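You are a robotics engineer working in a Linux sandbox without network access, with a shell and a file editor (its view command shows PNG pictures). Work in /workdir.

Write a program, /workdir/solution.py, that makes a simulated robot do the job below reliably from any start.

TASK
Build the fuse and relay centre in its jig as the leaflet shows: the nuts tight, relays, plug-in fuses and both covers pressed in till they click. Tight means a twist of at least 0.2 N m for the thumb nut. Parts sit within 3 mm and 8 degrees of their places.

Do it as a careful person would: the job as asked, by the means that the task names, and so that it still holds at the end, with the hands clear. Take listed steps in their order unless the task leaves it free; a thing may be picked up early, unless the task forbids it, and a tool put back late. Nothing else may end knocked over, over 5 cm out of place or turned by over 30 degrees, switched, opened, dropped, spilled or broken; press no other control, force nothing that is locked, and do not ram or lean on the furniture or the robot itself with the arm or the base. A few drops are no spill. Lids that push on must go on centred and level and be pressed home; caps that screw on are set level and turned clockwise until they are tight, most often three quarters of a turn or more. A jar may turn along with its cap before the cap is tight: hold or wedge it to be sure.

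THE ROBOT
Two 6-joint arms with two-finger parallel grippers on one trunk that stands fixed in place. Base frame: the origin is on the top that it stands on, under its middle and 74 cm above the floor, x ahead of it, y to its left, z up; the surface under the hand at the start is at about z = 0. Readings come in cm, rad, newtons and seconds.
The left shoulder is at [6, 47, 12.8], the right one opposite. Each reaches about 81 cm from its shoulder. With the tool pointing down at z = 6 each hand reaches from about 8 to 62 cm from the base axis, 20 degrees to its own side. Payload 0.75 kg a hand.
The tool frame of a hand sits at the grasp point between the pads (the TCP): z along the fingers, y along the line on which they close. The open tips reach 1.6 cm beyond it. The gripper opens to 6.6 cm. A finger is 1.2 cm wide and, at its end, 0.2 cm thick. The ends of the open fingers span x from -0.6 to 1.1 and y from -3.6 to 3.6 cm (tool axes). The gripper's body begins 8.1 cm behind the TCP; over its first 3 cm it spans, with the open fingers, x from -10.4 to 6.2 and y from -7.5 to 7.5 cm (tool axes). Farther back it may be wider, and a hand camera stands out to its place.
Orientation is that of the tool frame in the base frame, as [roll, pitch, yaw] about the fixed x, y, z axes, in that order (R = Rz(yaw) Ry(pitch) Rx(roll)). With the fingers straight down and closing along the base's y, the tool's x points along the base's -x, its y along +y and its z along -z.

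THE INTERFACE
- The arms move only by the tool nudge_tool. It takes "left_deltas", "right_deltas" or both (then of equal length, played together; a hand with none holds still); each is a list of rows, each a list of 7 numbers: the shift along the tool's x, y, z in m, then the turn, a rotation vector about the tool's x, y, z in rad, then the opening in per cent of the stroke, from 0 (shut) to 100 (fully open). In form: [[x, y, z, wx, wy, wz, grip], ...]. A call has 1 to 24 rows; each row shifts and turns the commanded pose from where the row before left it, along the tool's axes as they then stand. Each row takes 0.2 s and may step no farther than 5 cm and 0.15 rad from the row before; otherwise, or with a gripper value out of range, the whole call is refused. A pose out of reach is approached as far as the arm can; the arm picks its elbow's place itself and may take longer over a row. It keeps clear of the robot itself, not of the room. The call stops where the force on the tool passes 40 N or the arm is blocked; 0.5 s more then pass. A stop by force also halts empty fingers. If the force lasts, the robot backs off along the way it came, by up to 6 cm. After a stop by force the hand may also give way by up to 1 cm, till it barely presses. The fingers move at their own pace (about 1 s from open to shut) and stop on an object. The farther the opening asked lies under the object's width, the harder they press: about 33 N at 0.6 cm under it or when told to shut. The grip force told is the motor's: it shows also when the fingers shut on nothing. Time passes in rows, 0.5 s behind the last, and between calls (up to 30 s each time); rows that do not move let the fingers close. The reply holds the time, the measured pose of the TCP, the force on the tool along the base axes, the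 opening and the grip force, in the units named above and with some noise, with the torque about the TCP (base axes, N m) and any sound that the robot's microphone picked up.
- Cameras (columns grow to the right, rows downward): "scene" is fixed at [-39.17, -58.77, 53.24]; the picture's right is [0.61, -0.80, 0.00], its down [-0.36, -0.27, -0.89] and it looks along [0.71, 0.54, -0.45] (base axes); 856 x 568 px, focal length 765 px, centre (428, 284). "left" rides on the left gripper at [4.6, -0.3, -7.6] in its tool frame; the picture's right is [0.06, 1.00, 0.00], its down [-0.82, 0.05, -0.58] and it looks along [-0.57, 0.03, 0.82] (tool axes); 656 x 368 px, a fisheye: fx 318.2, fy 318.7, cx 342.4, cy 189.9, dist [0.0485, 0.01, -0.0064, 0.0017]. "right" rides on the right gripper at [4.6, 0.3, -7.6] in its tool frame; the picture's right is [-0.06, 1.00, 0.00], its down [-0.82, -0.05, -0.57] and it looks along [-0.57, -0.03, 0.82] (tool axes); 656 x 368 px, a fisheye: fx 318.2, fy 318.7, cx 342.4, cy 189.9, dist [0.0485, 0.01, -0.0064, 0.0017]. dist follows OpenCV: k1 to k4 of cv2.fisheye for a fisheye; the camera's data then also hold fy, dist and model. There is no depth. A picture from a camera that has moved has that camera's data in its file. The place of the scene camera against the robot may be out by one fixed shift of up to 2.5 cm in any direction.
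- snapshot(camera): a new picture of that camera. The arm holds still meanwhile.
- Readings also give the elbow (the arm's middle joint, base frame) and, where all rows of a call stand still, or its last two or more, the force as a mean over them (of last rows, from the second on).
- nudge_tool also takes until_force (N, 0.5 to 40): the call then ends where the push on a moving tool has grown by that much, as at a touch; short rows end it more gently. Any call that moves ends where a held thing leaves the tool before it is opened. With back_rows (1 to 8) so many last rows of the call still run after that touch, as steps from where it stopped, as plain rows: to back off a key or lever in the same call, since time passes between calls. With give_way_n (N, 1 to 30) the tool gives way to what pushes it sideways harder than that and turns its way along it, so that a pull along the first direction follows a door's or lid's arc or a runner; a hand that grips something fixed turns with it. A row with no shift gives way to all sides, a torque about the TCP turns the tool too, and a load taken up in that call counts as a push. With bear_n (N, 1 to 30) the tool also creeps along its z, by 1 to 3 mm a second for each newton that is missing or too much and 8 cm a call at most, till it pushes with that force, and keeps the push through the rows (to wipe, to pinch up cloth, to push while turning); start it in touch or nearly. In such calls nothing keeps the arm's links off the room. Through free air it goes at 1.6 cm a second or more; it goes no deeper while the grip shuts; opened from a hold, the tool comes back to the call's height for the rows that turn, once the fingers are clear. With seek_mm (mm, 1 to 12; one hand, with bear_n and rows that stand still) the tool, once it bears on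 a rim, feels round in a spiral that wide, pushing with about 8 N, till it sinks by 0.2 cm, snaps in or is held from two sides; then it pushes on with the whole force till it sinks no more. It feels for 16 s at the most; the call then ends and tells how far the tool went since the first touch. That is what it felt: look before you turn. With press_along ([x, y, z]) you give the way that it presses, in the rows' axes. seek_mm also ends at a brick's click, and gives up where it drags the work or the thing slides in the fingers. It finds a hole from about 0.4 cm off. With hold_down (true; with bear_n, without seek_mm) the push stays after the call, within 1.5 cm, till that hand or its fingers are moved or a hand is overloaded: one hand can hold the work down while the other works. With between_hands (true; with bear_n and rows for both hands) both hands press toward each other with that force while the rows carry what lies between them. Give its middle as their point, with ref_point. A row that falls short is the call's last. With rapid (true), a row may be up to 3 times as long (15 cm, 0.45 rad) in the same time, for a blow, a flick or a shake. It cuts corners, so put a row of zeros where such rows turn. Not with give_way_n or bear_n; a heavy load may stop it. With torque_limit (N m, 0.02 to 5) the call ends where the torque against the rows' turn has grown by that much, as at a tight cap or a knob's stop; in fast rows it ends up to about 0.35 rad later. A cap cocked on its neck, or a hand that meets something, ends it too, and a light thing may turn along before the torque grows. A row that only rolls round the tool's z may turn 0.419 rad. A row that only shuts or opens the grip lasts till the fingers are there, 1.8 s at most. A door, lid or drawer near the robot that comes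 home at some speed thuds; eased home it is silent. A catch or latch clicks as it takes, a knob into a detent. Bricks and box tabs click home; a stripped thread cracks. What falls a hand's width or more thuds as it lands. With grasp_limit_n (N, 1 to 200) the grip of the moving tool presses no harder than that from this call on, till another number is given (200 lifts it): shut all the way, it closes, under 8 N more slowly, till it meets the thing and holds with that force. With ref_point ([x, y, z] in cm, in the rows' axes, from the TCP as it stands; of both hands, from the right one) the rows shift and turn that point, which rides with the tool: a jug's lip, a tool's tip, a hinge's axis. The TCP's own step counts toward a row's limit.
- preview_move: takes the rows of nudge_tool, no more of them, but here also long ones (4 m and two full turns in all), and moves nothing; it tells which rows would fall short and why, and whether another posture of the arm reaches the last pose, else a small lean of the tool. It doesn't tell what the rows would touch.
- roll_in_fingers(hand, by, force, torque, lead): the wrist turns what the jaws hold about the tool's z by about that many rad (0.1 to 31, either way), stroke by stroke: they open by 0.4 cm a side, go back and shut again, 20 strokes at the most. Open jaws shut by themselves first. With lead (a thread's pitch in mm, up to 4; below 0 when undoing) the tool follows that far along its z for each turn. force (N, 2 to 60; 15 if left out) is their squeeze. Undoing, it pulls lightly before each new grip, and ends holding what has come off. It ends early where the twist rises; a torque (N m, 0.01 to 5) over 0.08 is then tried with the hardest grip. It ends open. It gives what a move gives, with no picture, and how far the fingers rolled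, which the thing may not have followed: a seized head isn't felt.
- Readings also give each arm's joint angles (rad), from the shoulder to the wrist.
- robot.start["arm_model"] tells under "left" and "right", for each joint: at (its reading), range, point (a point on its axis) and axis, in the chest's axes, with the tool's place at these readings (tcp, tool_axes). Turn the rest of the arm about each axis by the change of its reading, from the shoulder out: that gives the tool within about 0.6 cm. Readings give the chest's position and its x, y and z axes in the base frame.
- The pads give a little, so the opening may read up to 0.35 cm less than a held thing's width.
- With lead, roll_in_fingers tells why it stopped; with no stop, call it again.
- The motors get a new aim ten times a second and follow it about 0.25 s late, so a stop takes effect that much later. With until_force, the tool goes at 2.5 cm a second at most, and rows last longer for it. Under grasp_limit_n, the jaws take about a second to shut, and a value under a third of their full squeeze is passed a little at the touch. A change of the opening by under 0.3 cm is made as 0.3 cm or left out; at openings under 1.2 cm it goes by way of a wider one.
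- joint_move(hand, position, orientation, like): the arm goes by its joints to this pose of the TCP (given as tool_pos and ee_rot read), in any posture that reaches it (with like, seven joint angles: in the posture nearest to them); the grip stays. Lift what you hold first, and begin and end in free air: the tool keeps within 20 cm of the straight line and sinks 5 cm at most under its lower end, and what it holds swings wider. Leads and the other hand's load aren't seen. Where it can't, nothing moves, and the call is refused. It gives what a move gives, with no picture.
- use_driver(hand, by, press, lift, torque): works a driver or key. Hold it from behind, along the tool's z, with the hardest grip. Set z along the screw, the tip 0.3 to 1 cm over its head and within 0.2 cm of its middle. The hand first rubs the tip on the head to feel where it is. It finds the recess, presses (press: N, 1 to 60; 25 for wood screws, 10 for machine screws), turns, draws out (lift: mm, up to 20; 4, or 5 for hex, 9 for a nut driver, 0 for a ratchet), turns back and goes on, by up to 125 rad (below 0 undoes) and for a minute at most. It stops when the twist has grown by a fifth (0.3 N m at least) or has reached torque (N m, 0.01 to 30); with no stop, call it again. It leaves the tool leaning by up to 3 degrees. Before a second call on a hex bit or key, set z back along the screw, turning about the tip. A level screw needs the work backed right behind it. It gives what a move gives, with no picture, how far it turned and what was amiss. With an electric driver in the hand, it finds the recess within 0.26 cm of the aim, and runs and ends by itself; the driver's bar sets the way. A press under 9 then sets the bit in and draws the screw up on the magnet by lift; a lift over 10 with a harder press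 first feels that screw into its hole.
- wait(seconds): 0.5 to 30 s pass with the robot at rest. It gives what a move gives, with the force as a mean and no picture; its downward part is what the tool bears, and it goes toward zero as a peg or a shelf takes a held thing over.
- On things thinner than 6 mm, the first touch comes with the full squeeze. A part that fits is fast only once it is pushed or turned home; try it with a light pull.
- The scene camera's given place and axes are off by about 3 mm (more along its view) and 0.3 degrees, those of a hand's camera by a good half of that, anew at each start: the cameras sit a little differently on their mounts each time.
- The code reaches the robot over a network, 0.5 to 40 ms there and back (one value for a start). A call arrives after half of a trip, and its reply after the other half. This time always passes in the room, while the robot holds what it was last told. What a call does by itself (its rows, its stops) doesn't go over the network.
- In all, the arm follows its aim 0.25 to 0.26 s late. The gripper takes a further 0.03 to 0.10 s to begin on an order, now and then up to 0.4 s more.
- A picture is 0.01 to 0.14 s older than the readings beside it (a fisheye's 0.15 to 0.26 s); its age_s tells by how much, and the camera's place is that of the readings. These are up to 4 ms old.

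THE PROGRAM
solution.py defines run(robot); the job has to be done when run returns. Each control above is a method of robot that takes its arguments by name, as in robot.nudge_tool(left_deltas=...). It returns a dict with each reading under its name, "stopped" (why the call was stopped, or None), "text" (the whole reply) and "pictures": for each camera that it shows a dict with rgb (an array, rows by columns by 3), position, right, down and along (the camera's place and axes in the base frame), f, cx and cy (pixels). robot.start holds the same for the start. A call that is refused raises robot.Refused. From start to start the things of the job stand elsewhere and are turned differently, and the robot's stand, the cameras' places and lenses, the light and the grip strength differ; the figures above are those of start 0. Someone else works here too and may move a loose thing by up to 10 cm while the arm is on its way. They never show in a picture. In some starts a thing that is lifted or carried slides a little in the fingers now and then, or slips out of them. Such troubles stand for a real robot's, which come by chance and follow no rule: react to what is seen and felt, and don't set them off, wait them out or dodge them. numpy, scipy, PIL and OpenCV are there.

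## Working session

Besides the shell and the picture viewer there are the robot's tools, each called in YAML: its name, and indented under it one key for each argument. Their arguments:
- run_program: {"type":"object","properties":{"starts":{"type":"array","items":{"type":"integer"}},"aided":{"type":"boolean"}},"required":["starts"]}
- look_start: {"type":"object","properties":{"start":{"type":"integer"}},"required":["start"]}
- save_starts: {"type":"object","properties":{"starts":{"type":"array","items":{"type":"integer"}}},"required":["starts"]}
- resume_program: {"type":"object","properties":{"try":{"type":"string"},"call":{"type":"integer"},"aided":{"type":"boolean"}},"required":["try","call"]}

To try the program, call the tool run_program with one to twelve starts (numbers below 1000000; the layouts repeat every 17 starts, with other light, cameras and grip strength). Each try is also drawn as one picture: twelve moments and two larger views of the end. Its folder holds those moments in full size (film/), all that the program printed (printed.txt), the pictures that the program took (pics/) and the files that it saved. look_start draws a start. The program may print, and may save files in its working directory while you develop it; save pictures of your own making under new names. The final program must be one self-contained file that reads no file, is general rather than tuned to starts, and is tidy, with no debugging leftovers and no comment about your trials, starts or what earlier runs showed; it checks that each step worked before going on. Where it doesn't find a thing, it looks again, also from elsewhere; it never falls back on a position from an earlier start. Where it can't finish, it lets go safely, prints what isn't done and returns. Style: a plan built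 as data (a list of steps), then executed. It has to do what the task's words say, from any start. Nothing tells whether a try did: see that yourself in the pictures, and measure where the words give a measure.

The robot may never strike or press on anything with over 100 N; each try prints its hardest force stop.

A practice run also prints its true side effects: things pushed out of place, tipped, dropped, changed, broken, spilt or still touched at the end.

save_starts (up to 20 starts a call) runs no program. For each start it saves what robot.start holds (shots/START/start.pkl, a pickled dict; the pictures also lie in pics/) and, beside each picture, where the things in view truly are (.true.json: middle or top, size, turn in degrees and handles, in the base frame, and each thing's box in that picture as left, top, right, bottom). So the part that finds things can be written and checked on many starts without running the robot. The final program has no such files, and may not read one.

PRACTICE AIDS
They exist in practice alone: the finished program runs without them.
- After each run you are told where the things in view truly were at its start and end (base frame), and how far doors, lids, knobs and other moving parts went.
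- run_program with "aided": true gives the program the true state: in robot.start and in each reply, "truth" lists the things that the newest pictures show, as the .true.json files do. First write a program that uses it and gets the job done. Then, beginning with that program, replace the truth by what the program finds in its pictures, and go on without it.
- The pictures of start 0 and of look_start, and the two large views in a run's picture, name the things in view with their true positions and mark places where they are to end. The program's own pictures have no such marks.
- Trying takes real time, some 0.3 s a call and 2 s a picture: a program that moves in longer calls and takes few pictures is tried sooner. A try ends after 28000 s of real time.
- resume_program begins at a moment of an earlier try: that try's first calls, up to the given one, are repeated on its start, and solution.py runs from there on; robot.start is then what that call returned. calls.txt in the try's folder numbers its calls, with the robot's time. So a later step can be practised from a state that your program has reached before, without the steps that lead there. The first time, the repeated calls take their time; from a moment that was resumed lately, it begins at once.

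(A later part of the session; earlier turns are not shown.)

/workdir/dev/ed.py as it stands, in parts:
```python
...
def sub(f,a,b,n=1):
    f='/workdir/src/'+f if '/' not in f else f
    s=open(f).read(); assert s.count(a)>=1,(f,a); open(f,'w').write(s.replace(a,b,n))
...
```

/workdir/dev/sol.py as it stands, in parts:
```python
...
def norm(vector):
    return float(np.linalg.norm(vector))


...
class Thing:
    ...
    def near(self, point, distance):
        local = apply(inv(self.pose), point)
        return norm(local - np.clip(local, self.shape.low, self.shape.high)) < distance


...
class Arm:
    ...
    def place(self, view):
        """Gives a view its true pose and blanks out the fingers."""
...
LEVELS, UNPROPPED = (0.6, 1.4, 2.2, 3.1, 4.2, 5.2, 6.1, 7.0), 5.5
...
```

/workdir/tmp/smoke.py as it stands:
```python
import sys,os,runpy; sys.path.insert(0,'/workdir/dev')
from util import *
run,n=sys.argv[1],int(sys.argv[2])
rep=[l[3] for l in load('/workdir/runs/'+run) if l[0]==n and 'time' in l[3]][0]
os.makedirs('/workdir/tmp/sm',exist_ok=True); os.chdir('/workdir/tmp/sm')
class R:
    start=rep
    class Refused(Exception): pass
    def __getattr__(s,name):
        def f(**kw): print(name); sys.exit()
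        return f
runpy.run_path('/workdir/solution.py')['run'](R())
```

```bash
cd /workdir && cat src/74_stock.py
```

```text
# ---------------------------------------------------------------- taking stock of the parts

def best_views(bench, views, point, count=3):
    """The pictures that show a point best, from different sides."""
    around, hiders = point + np.c_[circle(0, 0, 1.3, 8), np.full(8, 0.4)], bench.hiders(point)
    merits, chosen = {}, []
    for view in views:
        eye = view.pose[:3, 3]
        clear = view.shows(view.project(around)) & ~np.any([bodies.hide(around, eye) for bodies in hiders] + [np.zeros(8, bool)], 0)
        if clear.sum() > 3:
            merits[view] = clear.mean() ** 2 * max(0.05, view.steepness(point)) / norm(eye - point)
    while merits and len(chosen) < count:
        chosen.append(max(merits, key=merits.get))
        merits = {view: merit * min(1.0, 0.4 + 1.5 * angle_between(view.pose[:3, 3] - point, chosen[-1].pose[:3, 3] - point))
                  for view, merit in merits.items() if view is not chosen[-1]}
    return chosen or views[-1:]


def take_stock(bench, views, kinds, region=TABLE):
    """Adds the small parts of these kinds that the pictures show and that are not yet on the list.

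    Plain grey comes last, since white passes for it too; where two kinds claim a place, the better fit has it.
    """
    claims = {}
    for merit, kind, place in sorted(spots(views, kinds, bench.things(), region), key=lambda spot: spot[1].paint == "plain"):
        alike = [part for part in claims if part.kind is kind]
        if merit < 0.3 or sum(claims[part][0] > merit for part in alike) >= bench.lacks(kind) or any(norm(part.core - place) < 1.8 for part in alike):
            continue
        if any(kind is other and norm(place - where) < 1.5 for other, where in bench.false_spots):
            continue
        fit = recognise(best_views(bench, views, place), kind, place, bench.things())
        part, strength = Part(kind, fit.pose, fit.score), merit * fit.worth ** 2
        rivals = [other for other in claims if other.holds(part.core)]
        if all(claims[other][1] < strength for other in rivals):
            claims = {other: claim for other, claim in claims.items() if other not in rivals}
            claims[part] = merit * min(1.0, fit.score / 0.45) ** 2, strength
    for part in sorted(claims, key=claims.get, reverse=True):
        if claims[part][0] > 0.12 and bench.lacks(part.kind) and not any(other.holds(part.core) for other in bench.parts):
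            bench.parts.append(part)
            log("  stock", part.kind.name, part.core.round(1), "merit %.2f score %.2f" % (claims[part][0], part.score))  # DEV


def tipped_fits(bench, views, kind, region):
    """Fits of a cover that may lie anyhow, from the places that look most like its handle."""
    fits, spread = [], (1.0, 1.0, 1.0, 0.3, 0.3, 0.2)
    tips = UPRIGHT, rot_y(0.5), rot_y(-0.5), rot_x(0.35), rot_x(-0.35)
    for _, _, place in spots(views, [kind], bench.things(), region, np.arange(3.6, 11.0, 0.8))[:4]:
        near, hiders = best_views(bench, views, place), bench.hiders(place)
        seeds = [shift(*place) @ rot_z(yaw * DEG) @ tip @ shift(*-kind.core) for yaw in range(0, 180, 20) for tip in tips]
        rough = max((refit(near, kind, seed, hiders, spread, (1.6, 1.0, 0.6)) for seed in seeds), key=lambda fit: fit.score * fit.seen)
        fits.append(refit(near, kind, rough.pose, hiders, spread, (1.0, 0.6, 0.4, 0.3, 0.2)))
    return [fit for fit in fits if fit.score > 0.3]


def find_covers(bench, views, region=TABLE):
    for kind in filter(bench.lacks, COVERS):
        fit = find_standing(views, kind.shape, kind.shape.solids, bench.things(), range(0, 180, 5))
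        if fit.score < 0.25:
            fit = max([fit] + tipped_fits(bench, views, kind, region), key=lambda fit: fit.score)
        if fit.score > 0.12:
            bench.parts.append(Part(kind, fit.pose, fit.score))
        log("  stock", kind.name, fit.pose[:3, 3].round(1), fit.pose[2, :3].round(2), "score %.2f" % fit.score)  # DEV


def survey(bench, views=()):
    """Looks the whole table over and lists the loose parts anew; the first time, also what else stands there."""
    views = list(views)
    for arm in sorted(bench.arms.values(), key=lambda arm: arm.tool[1, 3] * arm.side):
        views += look_round(bench, arm, TABLE_VIEWS if bench.unknown else BOX_VIEWS[:3] + TABLE_VIEWS)
    if bench.unknown:
        bench.unknown = []
        for shape, yaws in ((POCKET_TRAY, range(-90, 90, 3)), (PEG_TRAY, range(-90, 90, 3)), (LEAFLET, range(-40, 41, 2))):
            bench.fixtures.append(Thing(shape, find_standing(views, shape, shape.solids[:1], bench.things(), yaws).pose))
    bench.parts = [part for part in bench.parts if part.fitted]
    find_covers(bench, views)
    take_stock(bench, views, [kind for kind in NEEDED if kind not in COVERS])


def view_places(bench, arm, point, distance, *but):
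    """Poses from which the camera sees a point: (pose, direction toward the camera, cost)."""
    things, hiders, places = bench.things(), bench.hiders(point, *but), []
    around = point + np.c_[circle(0, 0, 1.2, 8), np.full(8, 0.3)]
    for tilt in (-35, -21, -5, 10, 25):
        for yaw in range(-150, 151, 30):
            pose = viewpoint(point, distance, heading(point - arm.kin.shoulder) + yaw * DEG, tilt * DEG)
            q = arm.reach(pose)
            if q is not None and min(bench.room(arm, q, FULL_OPENING, things)) > 1.0:
                eye = (pose @ arm.mount)[:3, 3]
                hidden = np.any([bodies.hide(around, eye) for bodies in hiders] + [np.zeros(8, bool)], axis=0).mean()
                places.append((pose, unit(eye - point), arm.effort(q) + 3 * hidden + 0.15 * abs(q[5] - arm.q[5])))
    return places


def look_closely(bench, arm, point, distance, earlier, *but):
    """A picture of a point from straight above, or else from a side that the earlier ones did not show."""
    def cost(place):
        apart = [angle_between(place[1], view.pose[:3, 3] - point) for view in earlier]
        return place[2] + (3 * max(0.0, 0.85 - min(apart)) if apart else 2 * angle_between(place[1], UP))

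    arm.grip = FULL_OPENING
    for farther in (0, 5, 12):
        places = view_places(bench, arm, point, distance + farther, *but)
        if len(places) > 3:
            break
    if not places:
        raise Trouble("it cannot be seen from anywhere")
    bench.travel(arm, min(places, key=cost)[0])
    return arm.look()


def nearest_arm(bench, point, preferred, reach=64):
    """The preferred arm, unless the point lies far on the other's side."""
    return preferred if norm(point[:2] - preferred.kin.shoulder[:2]) < reach else bench.arms["left" if point[1] > 0 else "right"]


def square_about(point, half):
    return (point[0] - half, point[0] + half), (point[1] - half, point[1] + half)


def refit_thing(views, thing, hiders):
    return fit_shape(views, thing.shape, thing.pose, thing.pose, (0.4, 0.4, 0.1, 0.01, 0.01, 0.03), (9, 5, 3, 2), hiders)


def refit_neighbours(bench, views, part):
    for thing in bench.things(part, bench.box):
        if thing.near(part.core, 7) and thing.shape not in (POLE, ARM_BASE) and not getattr(thing, "fitted", False):
            fit = refit_thing(views, thing, bench.hiders(part.core, thing))
            if fit.score > 0.35 and fit.seen > 25:
                thing.pose = fit.pose


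def examine(bench, arm, part):
    """Finds from close by how a part lies; tells whether it is still there."""
    kind, views, fit = part.kind, [], None
    arm, distance = nearest_arm(bench, part.core, arm), 10 + 2 * kind.shape.radius
    while len(views) < 4:
        views.append(look_closely(bench, arm, part.core, distance, views, part))
        if len(views) < 2:
            continue
        things = bench.things(part)
        if kind in COVERS:
            fit = refit(views, kind, part.pose, bench.hiders(part.core, part), (0.5, 0.5, 0.2, 0.01, 0.01, 0.05), (0.8, 0.4, 0.2, 0.1))
            fit.doubt = 0.0
        else:
            near = spots(views, [kind], things, square_about(part.core, 4.5))
            near = [place for merit, _, place in near if merit > 0.25 and norm((place - part.core)[:2]) < 2.2]
            if not near and len(views) > 2:
                return False
            fit = recognise(views, kind, near[0] if near else part.core, things)
        log("  examine", kind.name, len(views), apply(fit.pose, kind.core).round(2), "up", fit.pose[2, :3].round(2), "score %.2f doubt %.2f odd %.2f" % (fit.score, fit.doubt, oddness(kind, fit.pose, things)))  # DEV
        share, doubt = {2: (1.0, 0.72), 3: (0.85, 0.85), 4: (0.6, 1.1)}[len(views)]
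        if fit.score > share * kind.clear_score and fit.doubt < doubt and (kind in COVERS or oddness(kind, fit.pose, things) < 0.6):
            part.pose, part.score, part.known = fit.pose, fit.score, True
            bench.parts = [other for other in bench.parts if other is part or other.fitted or not part.holds(other.core)]
            refit_neighbours(bench, views, part)
            return True
    return False


def look_elsewhere(bench):
    """Pictures of the whole table, from other places each time."""
    views = []
    for arm in bench.arms.values():
        for x, y in itertools.product((12, 32, 52), (10, 28, 46)):
            point = flat(bench.chance.uniform(-6, 6, 3)) + (x, y * arm.side, 1.0)
            with contextlib.suppress(Trouble):
                views.append(look_closely(bench, arm, point, 30, []))
    return views


def search(bench, arm, kind, point):
    """Looks for a part round where it was lost."""
    arm, views = nearest_arm(bench, point, arm), []
    for _ in range(3):
        views.append(look_closely(bench, arm, flat(point) + UP, 32, views))
    if kind in COVERS:
        find_covers(bench, views, square_about(point, 16))
    else:
        take_stock(bench, views, [kind], square_about(point, 16))
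```

```bash
cd /workdir && cat src/90_job.py && cat src/45_kinds.py
```

```text
# ---------------------------------------------------------------- the job

NUT_TWIST = 0.2

# One part: where it ends in the box's frame, what finishes it and how far down that takes it, how far above
# where it is let go it first meets the box, whether its fit is so snug that the way in has to be felt for,
# and how far to the left it comes down so as to pass its neighbour.
Step = namedtuple("Step", "name kind hand place finish travel entry snug aside", defaults=[False, 0.0])


def across(x, y, z):
    return shift(x, y, z) @ rot_z(math.pi / 2)


ROWS = (("far", ROW), ("near", -ROW))
# For each column of pockets: the height of a plug's middle when it is home, and what goes into the far and the near row.
PLUGS = [(3.68, POWER_RELAY, POWER_RELAY), (3.68, MICRO_RELAY, MICRO_RELAY),
         (3.45, FUSE_20, FUSE_30), (3.45, FUSE_40, FUSE_20), (3.45, FUSE_30, FUSE_60)]
PLAN = [
    Step("busbar", BUSBAR, "left", across(0.0, STUD_COLUMNS[0], 4.82), None, 0.0, 1.6),
    *(Step(kind.name, kind, "left", across(x, 8.65, 4.7), None, 0.0, 1.36) for kind, (_, x) in zip((STRIP_150, STRIP_100), ROWS)),
    *(Step(f"thumb nut {column + 1}, {row} row", NUT, "left", across(x, y, 5.6), tighten, 0.7, 0.47)
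      for column, y in enumerate(STUD_COLUMNS) for row, x in ROWS),
    *(Step(f"{kind.name}, {row} row", kind, "right", across(x, y, z), press, 0.5, 0.35, snug=True)
      for (z, *kinds), y in zip(PLUGS, POCKET_COLUMNS) for kind, (row, x) in zip(kinds, ROWS)),
    Step("stud cover", STUD_COVER, "left", shift(0.0, 8.585, LEDGE + 2.42), press, 0.12, 0.58),
    Step("socket cover", SOCKET_COVER, "right", shift(0.0, -5.535, LEDGE + 1.85), press, 0.12, 0.65, aside=-0.6),
]
NEEDED = Counter(step.kind for step in PLAN)


def locate(bench, arm, kind):
    """A loose part of a kind, seen from close by; what is not where it was is looked for nearby, then everywhere."""
    def urgency(part):
        return bench.box.near(part.core, 0.1), part.handled, part.known, -norm(part.core - arm.kin.shoulder)

    for surveys in range(3):
        if surveys == 1:
            bench.false_spots = []
        if surveys:
            survey(bench, look_elsewhere(bench) if surveys > 1 else ())
        for _ in range(12):
            part = max(bench.loose(kind), key=urgency, default=None)
            if part is None:
                break
            if part.known or examine(bench, arm, part):
                return part
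            bench.parts.remove(part)
            bench.false_spots.append((kind, part.core))
            search(bench, arm, kind, part.core)
    raise Trouble("it was not found")


def slide_out(bench, arm, part):
    """Slides a part that the fingers cannot get at into the open; tells whether that was done."""
    arm, things = nearest_arm(bench, part.core, arm), bench.things(part)
    for ways in [] if best_takes(bench, arm, part, things) else ways_out(bench, arm, part, things):
        planned = plan_push(bench, arm, part, ways, things)
        if planned:
            log("  push", part.kind.name, planned[1].round(1))  # DEV
            push(bench, part, *planned)
            return True
    return False


def make_room(bench, arm, part, goal):
    """Lays aside the loose part that lies nearest to a part or to its goal."""
    others = [other for other in bench.parts if other is not part and not other.fitted]
    for other in sorted(others, key=lambda other: other.bodies.distance(np.array([part.core, goal[:3, 3]])).min())[:3]:
        if examine(bench, arm, other):
            mover, things = nearest_arm(bench, other.core, arm), bench.things(other)
            move = lay_aside(bench, mover, other.kind, best_takes(bench, mover, other, things), things)
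            if move:
                pick(bench, other, move.take)
                return set_down(bench, move.put)
    raise Trouble("there is no way to take it")


def fetch(bench, step):
    """Gets a part into the hand that fits it; gives the hold by which it goes in."""
    arm, goal = bench.arms[step.hand], raised(bench.box.pose @ step.place, step.travel)
    for attempt in range(6):
        part = locate(bench, arm, step.kind)
        move = plan_move(bench, part, goal, arm, bench.things(part))
        if move is None or (move.cost > NO_BETTER and attempt == 4):
            if not slide_out(bench, arm, part):
                make_room(bench, arm, part, goal)
            continue
        log("  move", move.final, move.take.arm.hand, "cost %.2f" % move.cost, "tilts %.0f %.0f" % tuple(angle_between(h.tool[:3, 2], -UP) / DEG for h in move[1:3]), "width", move.take.grip.width, move.put.tool[:3, 3].round(1))  # DEV
        pick(bench, part, move.take)
        if move.final:
            return move.put
        set_down(bench, move.put)
        part.known &= move.cost < TURNED_OVER
    raise Trouble("there is no way to take it")


def recover(bench):
    """Brings both hands into free air, empty, and looks for what has fallen."""
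    reply = bench.robot.wait(seconds=0.5)
    for arm in bench.arms.values():
        arm.read(reply)
        fallen = arm.held if arm.held and not still_holds(arm) else None
        if fallen:
            arm.held = None
            bench.parts.remove(fallen)
            arm.set_grip(arm.hold.opening)
        if not arm.held and arm.opening > arm.grip + 0.3:
            arm.set_grip(min(FULL_OPENING, arm.opening + 0.8))
        if arm.tool[2, 3] < 12:
            arm.rise(HOVER)
        if arm.held:
            move = lay_aside(bench, arm, arm.held.kind, {arm.hold.grip: arm.hold}, bench.things())
            if move is None:
                raise Trouble("there is no place to lay it down")
            set_down(bench, move.put)
        if fallen:
            search(bench, arm, fallen.kind, arm.tool[:3, 3])
            if bench.lacks(fallen.kind):
                survey(bench)


def sits_right(bench, views, part, step, height):
    gap, angle, score = measure(bench, views, part, step)
    return score > 0.6 * part.kind.clear_score and norm(gap[:2]) < 0.35 and -0.3 < gap[2] < height + 0.3 and angle < 12 * DEG


def check(bench, arm, part, step, height):
    """Whether a part sits in its place, at most so high; a picture that says no is checked from elsewhere."""
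    arm.set_grip(FULL_OPENING)
    views = [arm.look()]
    while not sits_right(bench, views, part, step, height):
        if len(views) == 3:
            return False
        views.append(look_closely(bench, arm, part.core, 12 + 2 * part.shape.radius, views, part))
    return True


def carry_out(bench, step):
    """Does one step; after a mishap the hands are freed and it is taken up again, now and then with a new survey."""
    arm, part, reason = bench.arms[step.hand], None, None
    for attempt in range(14):
        try:
            if attempt:
                recover(bench)
            if part is None or not part.fitted:
                if attempt in (4, 9):
                    survey(bench)
                put = fetch(bench, step)
                part = arm.held
                seat(bench, step, put)
            part.fitted = check(bench, arm, part, step, step.travel)
            if not part.fitted:
                raise Trouble("it does not sit in its place")
            if step.finish:
                step.finish(bench, arm, part, step)
            return part
        except bench.mishaps as mishap:
            reason = mishap
            log("  TROUBLE", step.name, mishap, *[__import__("traceback").format_exc()] * isinstance(mishap, ValueError))  # DEV
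    raise Trouble(f"{step.name}: {reason}")


def get_ready(bench):
    if bench.box: return  # DEV
    for _ in range(3):
        try:
            unfold(bench)
            return survey(bench, calibrate_arms(bench))
        except bench.mishaps as mishap:
            reason = mishap
            log("  TROUBLE", "start", mishap)  # DEV
    raise Trouble(f"the first look round: {reason}")


def run(robot):
    bench, done = Bench(robot), {}
    try:
        get_ready(bench)
        for step in PLAN:
            if step.name in done or skipped(step): continue  # DEV
            checkpoint(bench, done, step)  # DEV
            done[step.name] = carry_out(bench, step)
    except Trouble as trouble:
        log("STOPPED", trouble); print("STOPPED", trouble); done = {step.name: None for step in PLAN} | done  # DEV
        print(f"Stopped at {trouble}. Not done:", "; ".join(step.name for step in PLAN if step.name not in done))
    checkpoint(bench, done, None)  # DEV
    with contextlib.suppress(*bench.mishaps):
        recover(bench)
        for arm in bench.arms.values():
            bench.park(arm)
# ---------------------------------------------------------------- the loose parts

TIP = np.array([0.32, 0.0, 1.5])
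UPRIGHT, ON_FACE, ON_EDGE, UPSIDE_DOWN = np.eye(4), rot_y(math.pi / 2), rot_x(math.pi / 2), rot_x(math.pi)
# Tilts of the fingers, in degrees, by which a flat part that lies upside down is turned end over end.
FROM_BELOW = (-127, -123)
QUARTER_TURNS = [rest @ rot_z(yaw) for yaw in (0.0, math.pi / 2)
                 for rest in (UPRIGHT, UPSIDE_DOWN, ON_FACE, ON_FACE.T, ON_EDGE, ON_EDGE.T)]


class Grip:
    """A way to hold a part: the tool's pose in the part's frame. Only a final grip can fit the part."""

    def __init__(self, pose, width, cost, final):
        self.pose, self.width, self.cost, self.final = pose, width, cost, final


class Kind:
    """A kind of part. Its frame is in its middle, with z up once it is fitted.

    core is the middle of what the fingers take. rests are the ways it lies, the likeliest first.
    tumbles are the ways to hold it on the table from which it falls upright when it is let go.
    turns are the turns about z that leave it looking the same.
    """

    def __init__(self, name, paint, shape, core, rests, grips, tumbles=(), turns=2):
        self.name, self.paint, self.shape, self.rests, self.grips, self.tumbles = name, paint, shape, rests, grips, tumbles
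        self.core, self.on_box = np.array([0.0, 0.0, core]), shape.against_dark()
        self.turns = [rot_z(2 * math.pi * i / turns) for i in range(turns)]
        self.faint_score, self.clear_score = (0.2, 0.3) if not shape.opaque else (0.17, 0.42) if paint == "plain" else (0.3, 0.52)
        self.points = surface_points(shape.solids, max(0.3, shape.radius / 9))

    def lying(self, rest, x, y, yaw, level=0.0):
        return shift(x, y, level - apply(rest, self.shape.corners)[:, 2].min()) @ rot_z(yaw) @ rest


def grips_around(core, sides, final_tilts, depths=(0.55, 0.4, 0.25, 0.15, 0.05, -0.05, -0.15), tilts=range(-180, 180, 15)):
    """Grips from all round, for each (yaw, width, cost) of a pair of faces, with the tips so deep past the core."""
    return [Grip(tool_down((0, 0, core), yaw, tilt * DEG) @ shift(*(depth * UP - TIP)), width, cost + 1.5 * (depths[0] - depth),
                 tilt in final_tilts)
            for yaw, width, cost in sides for tilt in sorted({*tilts, *final_tilts}) for depth in depths]


def plug_kind(name, paint, size, body, pins, labels=()):
    top = size[2] / 2
    solids = [block(*size[:2], (top - body, top), paint)] + [Solid(pin, 0.05 - top, top - body, weight=1.3) for pin in pins]
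    sides = [(0.0, size[1], 0.0), (math.pi / 2, size[0], 0.8)]
    rests = [ON_FACE, ON_EDGE, UPRIGHT, UPSIDE_DOWN]
    core = top - body / 2
    return Kind(name, paint, Shape(solids, (), labels, 0.2), core, rests, grips_around(core + 0.15, sides, (0, -15, -30, -38, -45)))


def four_pins(x, y):
    return [circle(i * x, j * y, 0.14, 10) for i in (1, -1) for j in (1, -1)]


def fuse_kind(amps, paint):
    return plug_kind(f"{amps} A fuse", paint, (0.83, 2.9, 3.4), 2.17, [rectangle(0.08, 0.8) + (0, y) for y in (0.82, -0.82)])


def strip_kind(amps, paint):
    solids, marks = [block(2.64, 1.65, 1.22, paint)], []
    arc = [(2.55 + 0.9 * math.cos(a), 0.9 * math.sin(a)) for a in np.linspace(-2.25, 2.25, 15)]
    for end in (1, -1):
        solids += [disc(end * 2.55, 0, 0.9, (-0.32, -0.18), weight=0.0), block((end * 1.31, end * 2.55), 1.4, (-0.32, -0.18), weight=0.0)]
        for outline in (end * np.array([(1.25, -0.7)] + arc + [(1.25, 0.7)]), circle(end * 2.55, 0, 0.44)):
            marks += [(outline, -0.18, "plain", 1), (outline, -0.32, "plain", -1)]
    grips = grips_around(0.15, [(0.0, 1.62, 0.0)], (0, -15, -30)) + grips_around(0.25, [(math.pi / 2, 2.62, 1.0)], ())
    grips += grips_around(-0.2, [(0.0, 1.62, 1.0)], (), (0.3, 0.1), FROM_BELOW)
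    rests, tumbles = [UPRIGHT, ON_EDGE, UPSIDE_DOWN], [rot_x(20 * DEG), rot_y(75 * DEG)]
    return Kind(f"{amps} A strip fuse", paint, Shape(solids, marks, step=0.2), 0.0, rests, grips, tumbles)


def busbar_kind():
    solids, marks = [block(1.58, 1.78, (0.36, 0.57), "copper")], []
    for end in (1, -1):
        solids += [disc(0, end * 2.6, 1.0, (-0.7, -0.49), "copper"), block(1.58, (end * 0.89, end * 2.6), (-0.7, -0.49), "copper"),
                   block(1.58, (end * 0.68, end * 0.89), (-0.7, 0.36), "copper")]
        marks += [(circle(0, end * 2.6, 0.45), -0.49, "plain", 1), (circle(0, end * 2.6, 0.45), -0.7, "plain", -1)]
    grips = grips_around(0.3, [(0.0, 1.78, 0.0)], (0, -15, -30)) + grips_around(-0.2, [(math.pi / 2, 1.58, 1.0)], (), (0.5, 0.25), FROM_BELOW)
    rests, tumbles = [UPRIGHT, ON_FACE, UPSIDE_DOWN], [rot_y(25 * DEG), rot_x(75 * DEG)]
    return Kind("busbar", "copper", Shape(solids, marks, step=0.2), 0.0, rests, grips, tumbles)


def nut_kind():
    solids = [disc(0, 0, 1.3, (-0.1, 1.05), "red"), disc(0, 0, 0.76, (-1.02, -0.1), weight=0.7)]
    marks = [(circle(0, 0, 0.42), 1.05, "dark", 1), (circle(0, 0, 0.42), -1.02, "dark", -1)]
    grips = grips_around(0.48, [(0.0, 2.6, 0.0)], (), (0.45, 0.25)) + [Grip(tool_down((0, 0, 0.1 + TIP[2])), 2.6, 0.0, True)]
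    rests = [UPRIGHT, ON_FACE, rot_y(61 * DEG), UPSIDE_DOWN]
    return Kind("thumb nut", "red", Shape(solids, marks, step=0.2), 0.48, rests, grips, turns=24)


def cover_kind(name, paint, length, height):
    solids = [block(11.05, length, (-height / 2, height / 2), "tint"), block(1.5, 4.9, (height / 2, height / 2 + 1.75), paint, 1.5)]
    grips = [grip for grip in grips_around(height / 2 + 0.9, [(math.pi / 2, 1.6, 0.0)], (0, -15, 15), (0.5, 0.25)) if grip.final]
    return Kind(name, paint, Shape(solids), height / 2 + 0.9, [UPRIGHT], grips)


BUSBAR, NUT = busbar_kind(), nut_kind()
STRIP_150, STRIP_100 = strip_kind(150, "purple"), strip_kind(100, "bright")
POWER_RELAY = plug_kind("power relay", "dark", (2.58, 2.78, 3.6), 2.52, four_pins(0.5, 0.85), [(0.0, 0.0, 1.8, 0.24, 0.62)])
MICRO_RELAY = plug_kind("micro relay", "plain", (1.48, 2.2, 3.5), 2.43, four_pins(0.3, 0.68), [(0.0, 0.0, 1.75, 0.18, 0.5)])
FUSE_20, FUSE_30, FUSE_40, FUSE_60 = fuse_kind(20, "yellow"), fuse_kind(30, "green"), fuse_kind(40, "orange"), fuse_kind(60, "blue")
STUD_COVER, SOCKET_COVER = cover_kind("stud cover", "red", 11.05, 4.4), cover_kind("socket cover", "dark", 17.05, 3.45)
COVERS = (STUD_COVER, SOCKET_COVER)


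class Part(Thing):
    """One loose or fitted part, where it was last seen; it is known while a close look at it still holds."""

    def __init__(self, kind, pose, score=0.0):
        super().__init__(kind.shape, pose)
        self.kind, self.score = kind, score
        self.known = self.handled = self.fitted = False
        self.troubles, self.lost_at = 0, None

    @property
    def core(self):
        return apply(self.pose, self.kind.core)
```

```bash
cd /workdir && cat tmp/s1.py tmp/n1.py && cat src/70_bench.py
```

```text
import sys,time,os; sys.path.insert(0,'/workdir/dev')
from live import *
G['log']=lambda *a: None
for r in sys.argv[1:]:
    d=rundir(r); ck=sorted(int(f.split('/')[-1][:-3]) for f in glob.glob(d+'/ck/*.pk'))[0]; b=bench_at(r,ck)
    ns=[int(os.path.basename(f)[:4]) for f in sorted(glob.glob(d+'/im/*.png'))]
    vs=[view(r,b,n) for n in ns if 0<n<=ck]
    old=[p for p in b.parts if p.kind not in COVERS]; b.parts=[p for p in b.parts if p.kind in COVERS]
    t=time.time(); take_stock(b,vs,[k for k in NEEDED if k not in COVERS]); new=b.parts[2:]
    def odd(A,B): return [(p.kind.name,p.core.round(1).tolist()) for p in A if not any(q.kind is p.kind and norm(q.core-p.core)<1.0 for q in B)]
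    print(r,len(old),len(new),'gone',odd(old,new),'new',odd(new,old),'%.0fs'%(time.time()-t),flush=True)
import sys,time,os; sys.path.insert(0,'/workdir/dev')
from live import *
r='045_start1018'; b=bench_at(r,900); d=rundir(r)
ns=[int(os.path.basename(f)[:4]) for f in sorted(glob.glob(d+'/im/*.png'))]
vs=[view(r,b,n) for n in ns if 605<n<=681]
b.parts=[p for p in b.parts if p.fitted or p.kind in COVERS]
print([(p.kind.name,p.core.round(0)) for p in b.parts if p.kind is NUT], b.lacks(NUT), b.false_spots)
print([(round(m,2),pl.round(1)) for m,_,pl in spots(vs,[NUT],b.things(),TABLE)])
print([(t.pose[:2,3].round(1),round(heading(t.pose[:,0])/DEG)) for t in b.fixtures])
pl=np.array([14,-27.7,1.3]); print(agreement(vs,'red',pl,b.things()))
bv=best_views(b,vs,pl); f=recognise(bv,NUT,pl,b.things()); print(f.score,f.worth,apply(f.pose,NUT.core))
take_stock(b,vs,[k for k in NEEDED if k not in COVERS])
# ---------------------------------------------------------------- the bench and the ways over it

class Bench:
    """What stands on the table, and how an arm gets about among it."""

    def __init__(self, robot):
        self.robot, self.sounds = robot, []
        self.arms = {hand: Arm(robot, hand, self.sounds) for hand in ("left", "right")}
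        self.box, self.chance = None, np.random.default_rng(0)
        self.parts, self.false_spots, self.setbacks = [], [], []
        self.fixtures = [Thing(POLE, np.eye(4))]
        self.fixtures += [Thing(ARM_BASE, shift(*arm.kin.shoulder[:2])) for arm in self.arms.values()]
        self.unknown = [Thing(FAR_SIDE, np.eye(4))]

    @property
    def mishaps(self):
        """What may end a step early; pictures that leave nothing to fit give a ValueError."""
        return Trouble, self.robot.Refused, ValueError

    @property
    def heard_click(self):
        """Whether anything has clicked since the last part was brought to the box."""
        return any("snap" in sound or "click" in sound for sound in self.sounds)

    def things(self, *but):
        but += tuple(arm.held for arm in self.arms.values())
        return [thing for thing in [self.box, *self.fixtures, *self.unknown, *self.parts] if thing and thing not in but]

    def hiders(self, point, *but):
        """What may stand between a camera and this point."""
        return [thing.bodies for thing in self.things(*but) if thing.shape.opaque and thing.near(point, 8 + thing.shape.high[2])]

    def loose(self, kind):
        return [part for part in self.parts if part.kind is kind and not part.fitted]

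    def lacks(self, kind):
        """How many parts of a kind have not been found."""
        return NEEDED[kind] - sum(part.kind is kind for part in self.parts)

    def setbacks_at(self, tool):
        """How often taking or laying down has failed with the hand about like this."""
        return sum(norm(tool[:3, 3] - other[:3, 3]) < 1.2 and np.trace(tool[:3, :3].T @ other[:3, :3]) > 2.85 for other in self.setbacks)

    @contextlib.contextmanager
    def trying(self, tool):
        self.setbacks.append(tool)
        yield
        self.setbacks.pop()

    def room(self, arm, q, opening, things, loaded=False):
        """How much room the hand and the forearm have to spare: among things, and over the table."""
        frames = arm.kin.frames(q)
        points, margins = hand_points(opening), HAND_MARGINS
        if loaded:
            load = apply(arm.in_hand, arm.held.kind.points)
            points, margins = np.vstack([points, load]), np.concatenate([margins, np.full(len(load), 0.15)])
        points = np.vstack([apply(frames[-1], points), np.linspace(frames[2][:3, 3], frames[4][:3, 3], 9)])
        margins = np.concatenate([margins, np.full(9, 4.5)])
        return min(clearance(things, points, margins), arm.off_base(q, opening)), float(np.min(points[:, 2] - margins))

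    def way(self, arm, goal):
        """The lowest way to these joint angles that keeps clear of everything, or else the roomiest."""
        things, start = self.things(), arm.joints
        opening = arm.opening if arm.held else max(arm.opening, arm.grip)

        def room(q):
            return min(self.room(arm, q, opening, things, bool(arm.held)))

        def lifted(q, angle):
            return q - (0.0, min(angle, max(0.0, q[1] + 1.0)), 0.0, 0.0, 0.0, 0.0)

        def unfolded(q, angle):
            return q - (0.0, 0.3 * angle, angle, 0.0, -min(angle, max(0.0, 1.9 - q[4])), 0.0)

        def tucked(q):
            return np.array([q[0], -0.3, 1.6, q[3], q[4], q[5]])

        ways = [[start, goal]]
        for angle in (0.07, 0.15, 0.25, 0.4, 0.6):
            ends = [[lifted(q, angle), *([unfolded(q, 1.5 * angle)] if q[2] > 2.0 else [])] for q in (start, goal)]
            ways += [[start, a, b, goal] for a in ends[0] for b in ends[1]]
        ways += [[start, by(start, 0.2), tucked(start), tucked(goal), by(goal, 0.2), goal] for by in (lifted, unfolded)]
        first, last = room(start), room(goal)
        least, best = 2.4, None
        for stops in ways:
            path = [q for a, b in zip(stops, stops[1:]) for q in arm.swing(a, b)]
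            probes = [q for a, b in zip([start] + path, path) for q in ((a + b) / 2, b)]
            tips = np.array([arm.kin.forward(q)[:3, 3] for q in [start] + probes])
            gone = np.cumsum(np.linalg.norm(np.diff(tips, axis=0), axis=1) + 0.2)
            wanted = np.minimum(np.minimum(first + 0.15 * gone, last + 0.15 * (gone[-1] - gone)) - 0.4, 2.5)
            short = 0.0
            for q, want in zip(probes, wanted):
                spare = room(q)
                short = max(short, want - spare, 9.0 * (spare < min(first, last, 0.0) - 0.3))
                if short > least - 0.2:
                    break
            else:
                least, best = short, path
            if least < 0.2:
                break
        if best is None:
            raise Trouble("no free way")
        return best

    def travel(self, arm, pose):
        goal = arm.kin.inverse(pose)
        if goal is None:
            raise Trouble("out of reach")
        for other in self.arms.values():
            if other is not arm and other.tool[1, 3] * other.side < 45 and pose[1, 3] * arm.side < 45:
                self.park(other)
        if not arm.aim_known:
            arm.aim_anew()
        if not arm.held and arm.grip < arm.opening - 0.5 and arm.off_base(goal, arm.opening) < 3:
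            arm.set_grip(arm.grip)
        arm.follow(self.way(arm, goal))

    def park(self, arm):
        self.travel(arm, tool_down((28.0, 52.0 * arm.side, 24.0)))
```

```bash
cd /workdir && grep -n "opaque" src/*.py | head -20 && cat dev/ed.py && cat src/40_things.py
```

```text
src/30_shapes.py:115:        self.opaque = self.solids[0].paint != "tint"
src/45_kinds.py:30:        self.faint_score, self.clear_score = (0.2, 0.3) if not shape.opaque else (0.17, 0.42) if paint == "plain" else (0.3, 0.52)
src/62_find.py:50:        hiders = [thing.bodies for thing in things if thing.shape.opaque]
src/63_spot.py:48:    hiders = [thing.bodies for thing in things if thing.shape.opaque and thing.near(place, 25)]
src/65_recognise.py:59:    hiders, views = [thing.bodies for thing in things if thing.shape.opaque], pictures
src/70_bench.py:31:        return [thing.bodies for thing in self.things(*but) if thing.shape.opaque and thing.near(point, 8 + thing.shape.high[2])]
src/80_skills.py:153:    hiders = [*hiders, *(part.bodies for part in bench.parts if part.fitted and part.shape.opaque)]
src/80_skills.py:167:    goal = see_box(bench, view, *[held.bodies] * held.shape.opaque) @ place @ inv(arm.in_hand)
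import re
def sub(f,a,b,n=1):
    f='/workdir/src/'+f if '/' not in f else f
    s=open(f).read(); assert s.count(a)>=1,(f,a); open(f,'w').write(s.replace(a,b,n))
def func(f,name,new,indent=''):
    """replace a whole def"""
    f='/workdir/src/'+f; s=open(f).read()
    m=re.search(rf'^{indent}def {name}\(.*?(?=^{indent}[^\s]|\Z)' if not indent else rf'^{indent}def {name}\(.*?(?=^{indent}[^\s]|^[^\s]|\Z)',s,re.S|re.M); assert m,name
    tail=re.search(r'\n*\Z',m.group(0)).group(0)
    open(f,'w').write(s[:m.start()]+(new.strip('\n')+tail if new else '')+s[m.end():])
# ---------------------------------------------------------------- the hand

def _tapered(low, high, paint="dark", weight=0.0):
    """A solid between two level rectangles, each given as (x range, y range, z)."""
    return Solid(rectangle(*low[:2]), low[2], high[2], paint, weight, rectangle(*high[:2]))


# A finger's cross-sections from its root to its tip: x range, y range outward from the pad, z.
FINGER = [((-2.0, 2.0), (0.62, 2.8), -7.5), ((-2.8, 2.8), (0.62, 2.8), -5.6), ((-2.8, 2.8), (0.62, 2.8), -4.9),
          ((-2.2, 2.2), (0.55, 2.4), -4.2), ((-1.49, 1.56), (0.36, 1.85), -2.3), ((-0.17, 0.82), (-0.01, 0.16), 1.44)]
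HAND_BODY = [block((-3.5, 2.3), 15.0, (-10.5, -8.1)), block((2.3, 6.3), 2.4, (-10.5, -7.6)),
             block((-11.5, -3.5), 5.2, (-14.0, -9.8)), block(7.0, 7.0, (-22.0, -10.5))]


def finger_solids(opening, grow=0.0):
    solids = []
    for side in (1, -1):
        cuts = [((x0 - grow, x1 + grow), (side * (opening / 2 + y0 - grow), side * (opening / 2 + y1 + grow)), z)
                for (x0, x1), (y0, y1), z in FINGER]
        cuts[-1] = (*cuts[-1][:2], cuts[-1][2] + grow)
        solids += [_tapered(a, b, weight=float(b is cuts[-1])) for a, b in zip(cuts, cuts[1:])]
    return solids


FINGER_POINTS = surface_points(finger_solids(0.0)[:len(FINGER) - 1], 0.7)
TIP_CORNERS = np.array([(x, 0.0, FINGER[-1][2]) for x in FINGER[-1][0]])
BODY_POINTS = surface_points(HAND_BODY, 1.8)


def hand_points(opening):
    finger = FINGER_POINTS + (0.0, opening / 2, 0.0)
    return np.vstack([finger, finger * (1, -1, 1), BODY_POINTS])


@functools.lru_cache(100)
def finger_bodies(opening):
    return Bodies(finger_solids(opening))


# The room that each of these points is given: little at the fingertips, more behind them.
HAND_MARGINS = 0.08 + 0.06 * (FINGER[-1][2] - hand_points(0.0)[:, 2])


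# ---------------------------------------------------------------- the fuse box

# The box's frame: origin on the table, x toward the far row, y toward the studs.
DECK, LEDGE = 3.7, 2.75
ROW = 2.6
STUD_COLUMNS = (11.2, 6.1)
WASHER_TOP, STUD_TOP = 4.12, 5.72
POCKET_COLUMNS = (0.24, -3.97, -7.08, -9.68, -12.28)
POCKET_SIZES = ((3.03, 2.83), (2.43, 1.73), (3.14, 1.13), (3.14, 1.13), (3.14, 1.13))


def box_shape():
    solids = [block(10.38, (3.43, 13.74), (LEDGE, DECK)), block(10.38, (-13.74, 2.67), (LEDGE, DECK)),
              block(11.22, 28.44, (0.9, LEDGE), "dark", 0.5), block(15.4, 32.0, (0.0, 0.9), weight=0.0)]
    marks, labels = [], []
    for side in (1, -1):
        for y in STUD_COLUMNS:
            solids += [disc(side * ROW, y, 0.92, (DECK, WASHER_TOP), "bright", 2.0),
                       disc(side * ROW, y, 0.4, (WASHER_TOP, STUD_TOP), "bright")]
        for y, size in zip(POCKET_COLUMNS, POCKET_SIZES):
            marks.append((rectangle(*size) + (side * ROW, y), DECK, "dark", 1))
            labels.append((side * 0.49, y, DECK, 0.31, 0.5))
        labels.append((side * ROW, 8.7, DECK, 0.35, 1.15))
        for end in (1, -1):
            solids += [block((side * 5.83, side * 6.64), (end * 11.5, end * 15.23), (0.9, 2.23), "blue"),
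                       block((side * 3.0, side * 5.83), (end * 14.41, end * 15.23), (0.9, 2.23), "blue")]
    return Shape(solids, marks, labels, 0.4)


BOX = box_shape()


# ---------------------------------------------------------------- what else stands on the table

POLE = Shape([disc(0, 0, 6.0, (0.0, 5.2), weight=0.0), disc(0, 0, 4.8, (5.2, 13.0), weight=0.0), block((-12, 2.5), 5.0, (13.0, 70.0), weight=0.0)])
ARM_BASE = Shape([disc(0, 0, 11.5, (0.0, 1.5), weight=0.0), disc(0, 0, 9.6, (1.5, 17.0), weight=0.0)])


def pocket_tray_shape():
    sizes = [(3.09, 2.88)] * 2 + [(2.5, 1.79)] * 2 + [(3.18, 1.18)] * 6
    marks = [(rectangle(*size) + (5.0 * (i // 3) - 7.5, 5.0 - 5.0 * (i % 3)), 2.36, "dark", 1) for i, size in enumerate(sizes)]
    return Shape([block(21.0, 16.0, (0.0, 2.36), "bright")], marks, step=0.5)


def peg_tray_shape():
    solids = [block(20.9, 18.9, (0.0, 0.75), "bright")]
    solids += [Solid(rectangle(1.55, 2.4) + (x, 5.42), 0.75, 1.5, "bright") for x in (5.65, 0.42)]
    solids += [Solid(rectangle(2.3, 1.1) + (x, y), 0.75, 1.5, "bright") for x in (6.05, 0.0) for y in (-0.83, -6.21)]
    solids += [disc(-7.0, y, 0.32, (0.75, 1.55), "dark") for y in (-6.93, -2.31, 2.31, 6.93)]
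    return Shape(solids, step=0.4)


def leaflet_shape():
    board = Solid(rectangle((-9.4, -9.1), 42.15), 0.17, 26.2, "bright", top_outline=rectangle((5.1, 5.4), 42.15))
    return Shape([block(18.5, 42.15, (0.0, 0.17), "bright"), board], step=0.7)


POCKET_TRAY, PEG_TRAY, LEAFLET = pocket_tray_shape(), peg_tray_shape(), leaflet_shape()
# Until the leaflet has been found, the hands keep out of all the room in which it may stand.
FAR_SIDE = Shape([Solid(rectangle((46, 72), 58), 0, 30, weight=0.0, top_outline=rectangle((61, 72), 58))])
```

```bash
cd /workdir && export OMP_NUM_THREADS=1 OPENBLAS_NUM_THREADS=1 && grep -n "def near" -A6 src/*.py | head -20 && python3 - <<'E'
import sys; sys.path.insert(0,'dev')
from ed import *
sub('74_stock.py','''        if any(kind is other and norm(place - where) < 1.5 for other, where in bench.false_spots):
            continue
''','''        if any(kind is other and norm(place - where) < 1.5 for other, where in bench.false_spots):
            continue
        if place[2] > UNPROPPED and not bench.box.near(place, kind.shape.radius):
            continue
''')
E
python3 dev/build.py exp/rec.py exp/dev.py && python3 tmp/s1.py 043_start25 2>&1 | tail -3; python3 tmp/n1.py 2>&1 | tail -12
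```

```text
src/30_shapes.py:177:    def near(self, point, distance):
src/30_shapes.py-178-        local = apply(inv(self.pose), point)
src/30_shapes.py-179-        return norm(local - np.clip(local, self.shape.low, self.shape.high)) < distance
src/30_shapes.py-180-
src/30_shapes.py-181-
src/30_shapes.py-182-def clearance(things, points, margins=0.0, most=3.0):
src/30_shapes.py-183-    """How much farther than their margins the points are from the things."""
--
src/74_stock.py:111:def nearest_arm(bench, point, preferred, reach=64):
src/74_stock.py-112-    """The preferred arm, unless the point lies far on the other's side."""
src/74_stock.py-113-    return preferred if norm(point[:2] - preferred.kin.shoulder[:2]) < reach else bench.arms["left" if point[1] > 0 else "right"]
src/74_stock.py-114-
src/74_stock.py-115-
src/74_stock.py-116-def square_about(point, half):
src/74_stock.py-117-    return (point[0] - half, point[0] + half), (point[1] - half, point[1] + half)
2504 lines
043_start25 17 17 gone [] new [] 17s
0.002967390657260948 1.9758755694023356 [ 14.064 -27.643   1.316]
  stock 20 A fuse [ 43.  -16.3   0.5] merit 0.95 score 0.67
  stock 60 A fuse [40.9 -3.4  0.7] merit 0.93 score 0.68
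  stock 30 A fuse [22.1 -1.3  1.1] merit 0.93 score 0.68
  stock 40 A fuse [ 14.7 -22.4   0.9] merit 0.93 score 0.71
  stock 20 A fuse [ 27.  -50.8   0.4] merit 0.89 score 0.61
  stock 30 A fuse [ 41.2 -48.5   0.6] merit 0.89 score 0.60
  stock micro relay [ 14.7 -35.6   1.6] merit 0.80 score 0.50
  stock power relay [ 10.8 -15.5   1.3] merit 0.78 score 0.70
  stock thumb nut [28.2  4.8  6.7] merit 0.77 score 0.86
  stock power relay [ 16.5 -15.3   1.4] merit 0.71 score 0.72
  stock micro relay [ 32.6 -45.    0.6] merit 0.57 score 0.48
```

```bash
cd /workdir && export OMP_NUM_THREADS=1 OPENBLAS_NUM_THREADS=1 && cp -r src old/src_046 && grep -n "LIMIT" exp/*.py | head -5; python3 dev/build.py exp/rec.py exp/dev.py exp/fix.py && cat exp/fix.py | head -20 && timeout 500 python3 tmp/smoke.py 034_start1 949 2>&1 | tail -5; df -h /workdir | tail -1
```

```text
exp/fix.py:1:LIMIT=3200
exp/inject.py:1:LIMIT=2700
exp/rec.py:22:            if s.n>globals().get('LIMIT',10**9): raise SystemExit('limit')
2507 lines
LIMIT=3200
wait
END troubles 0 t=1317 calls=949 cpu=1 real=0
/dev/vda        252G  9.4G   72G  12% /
```

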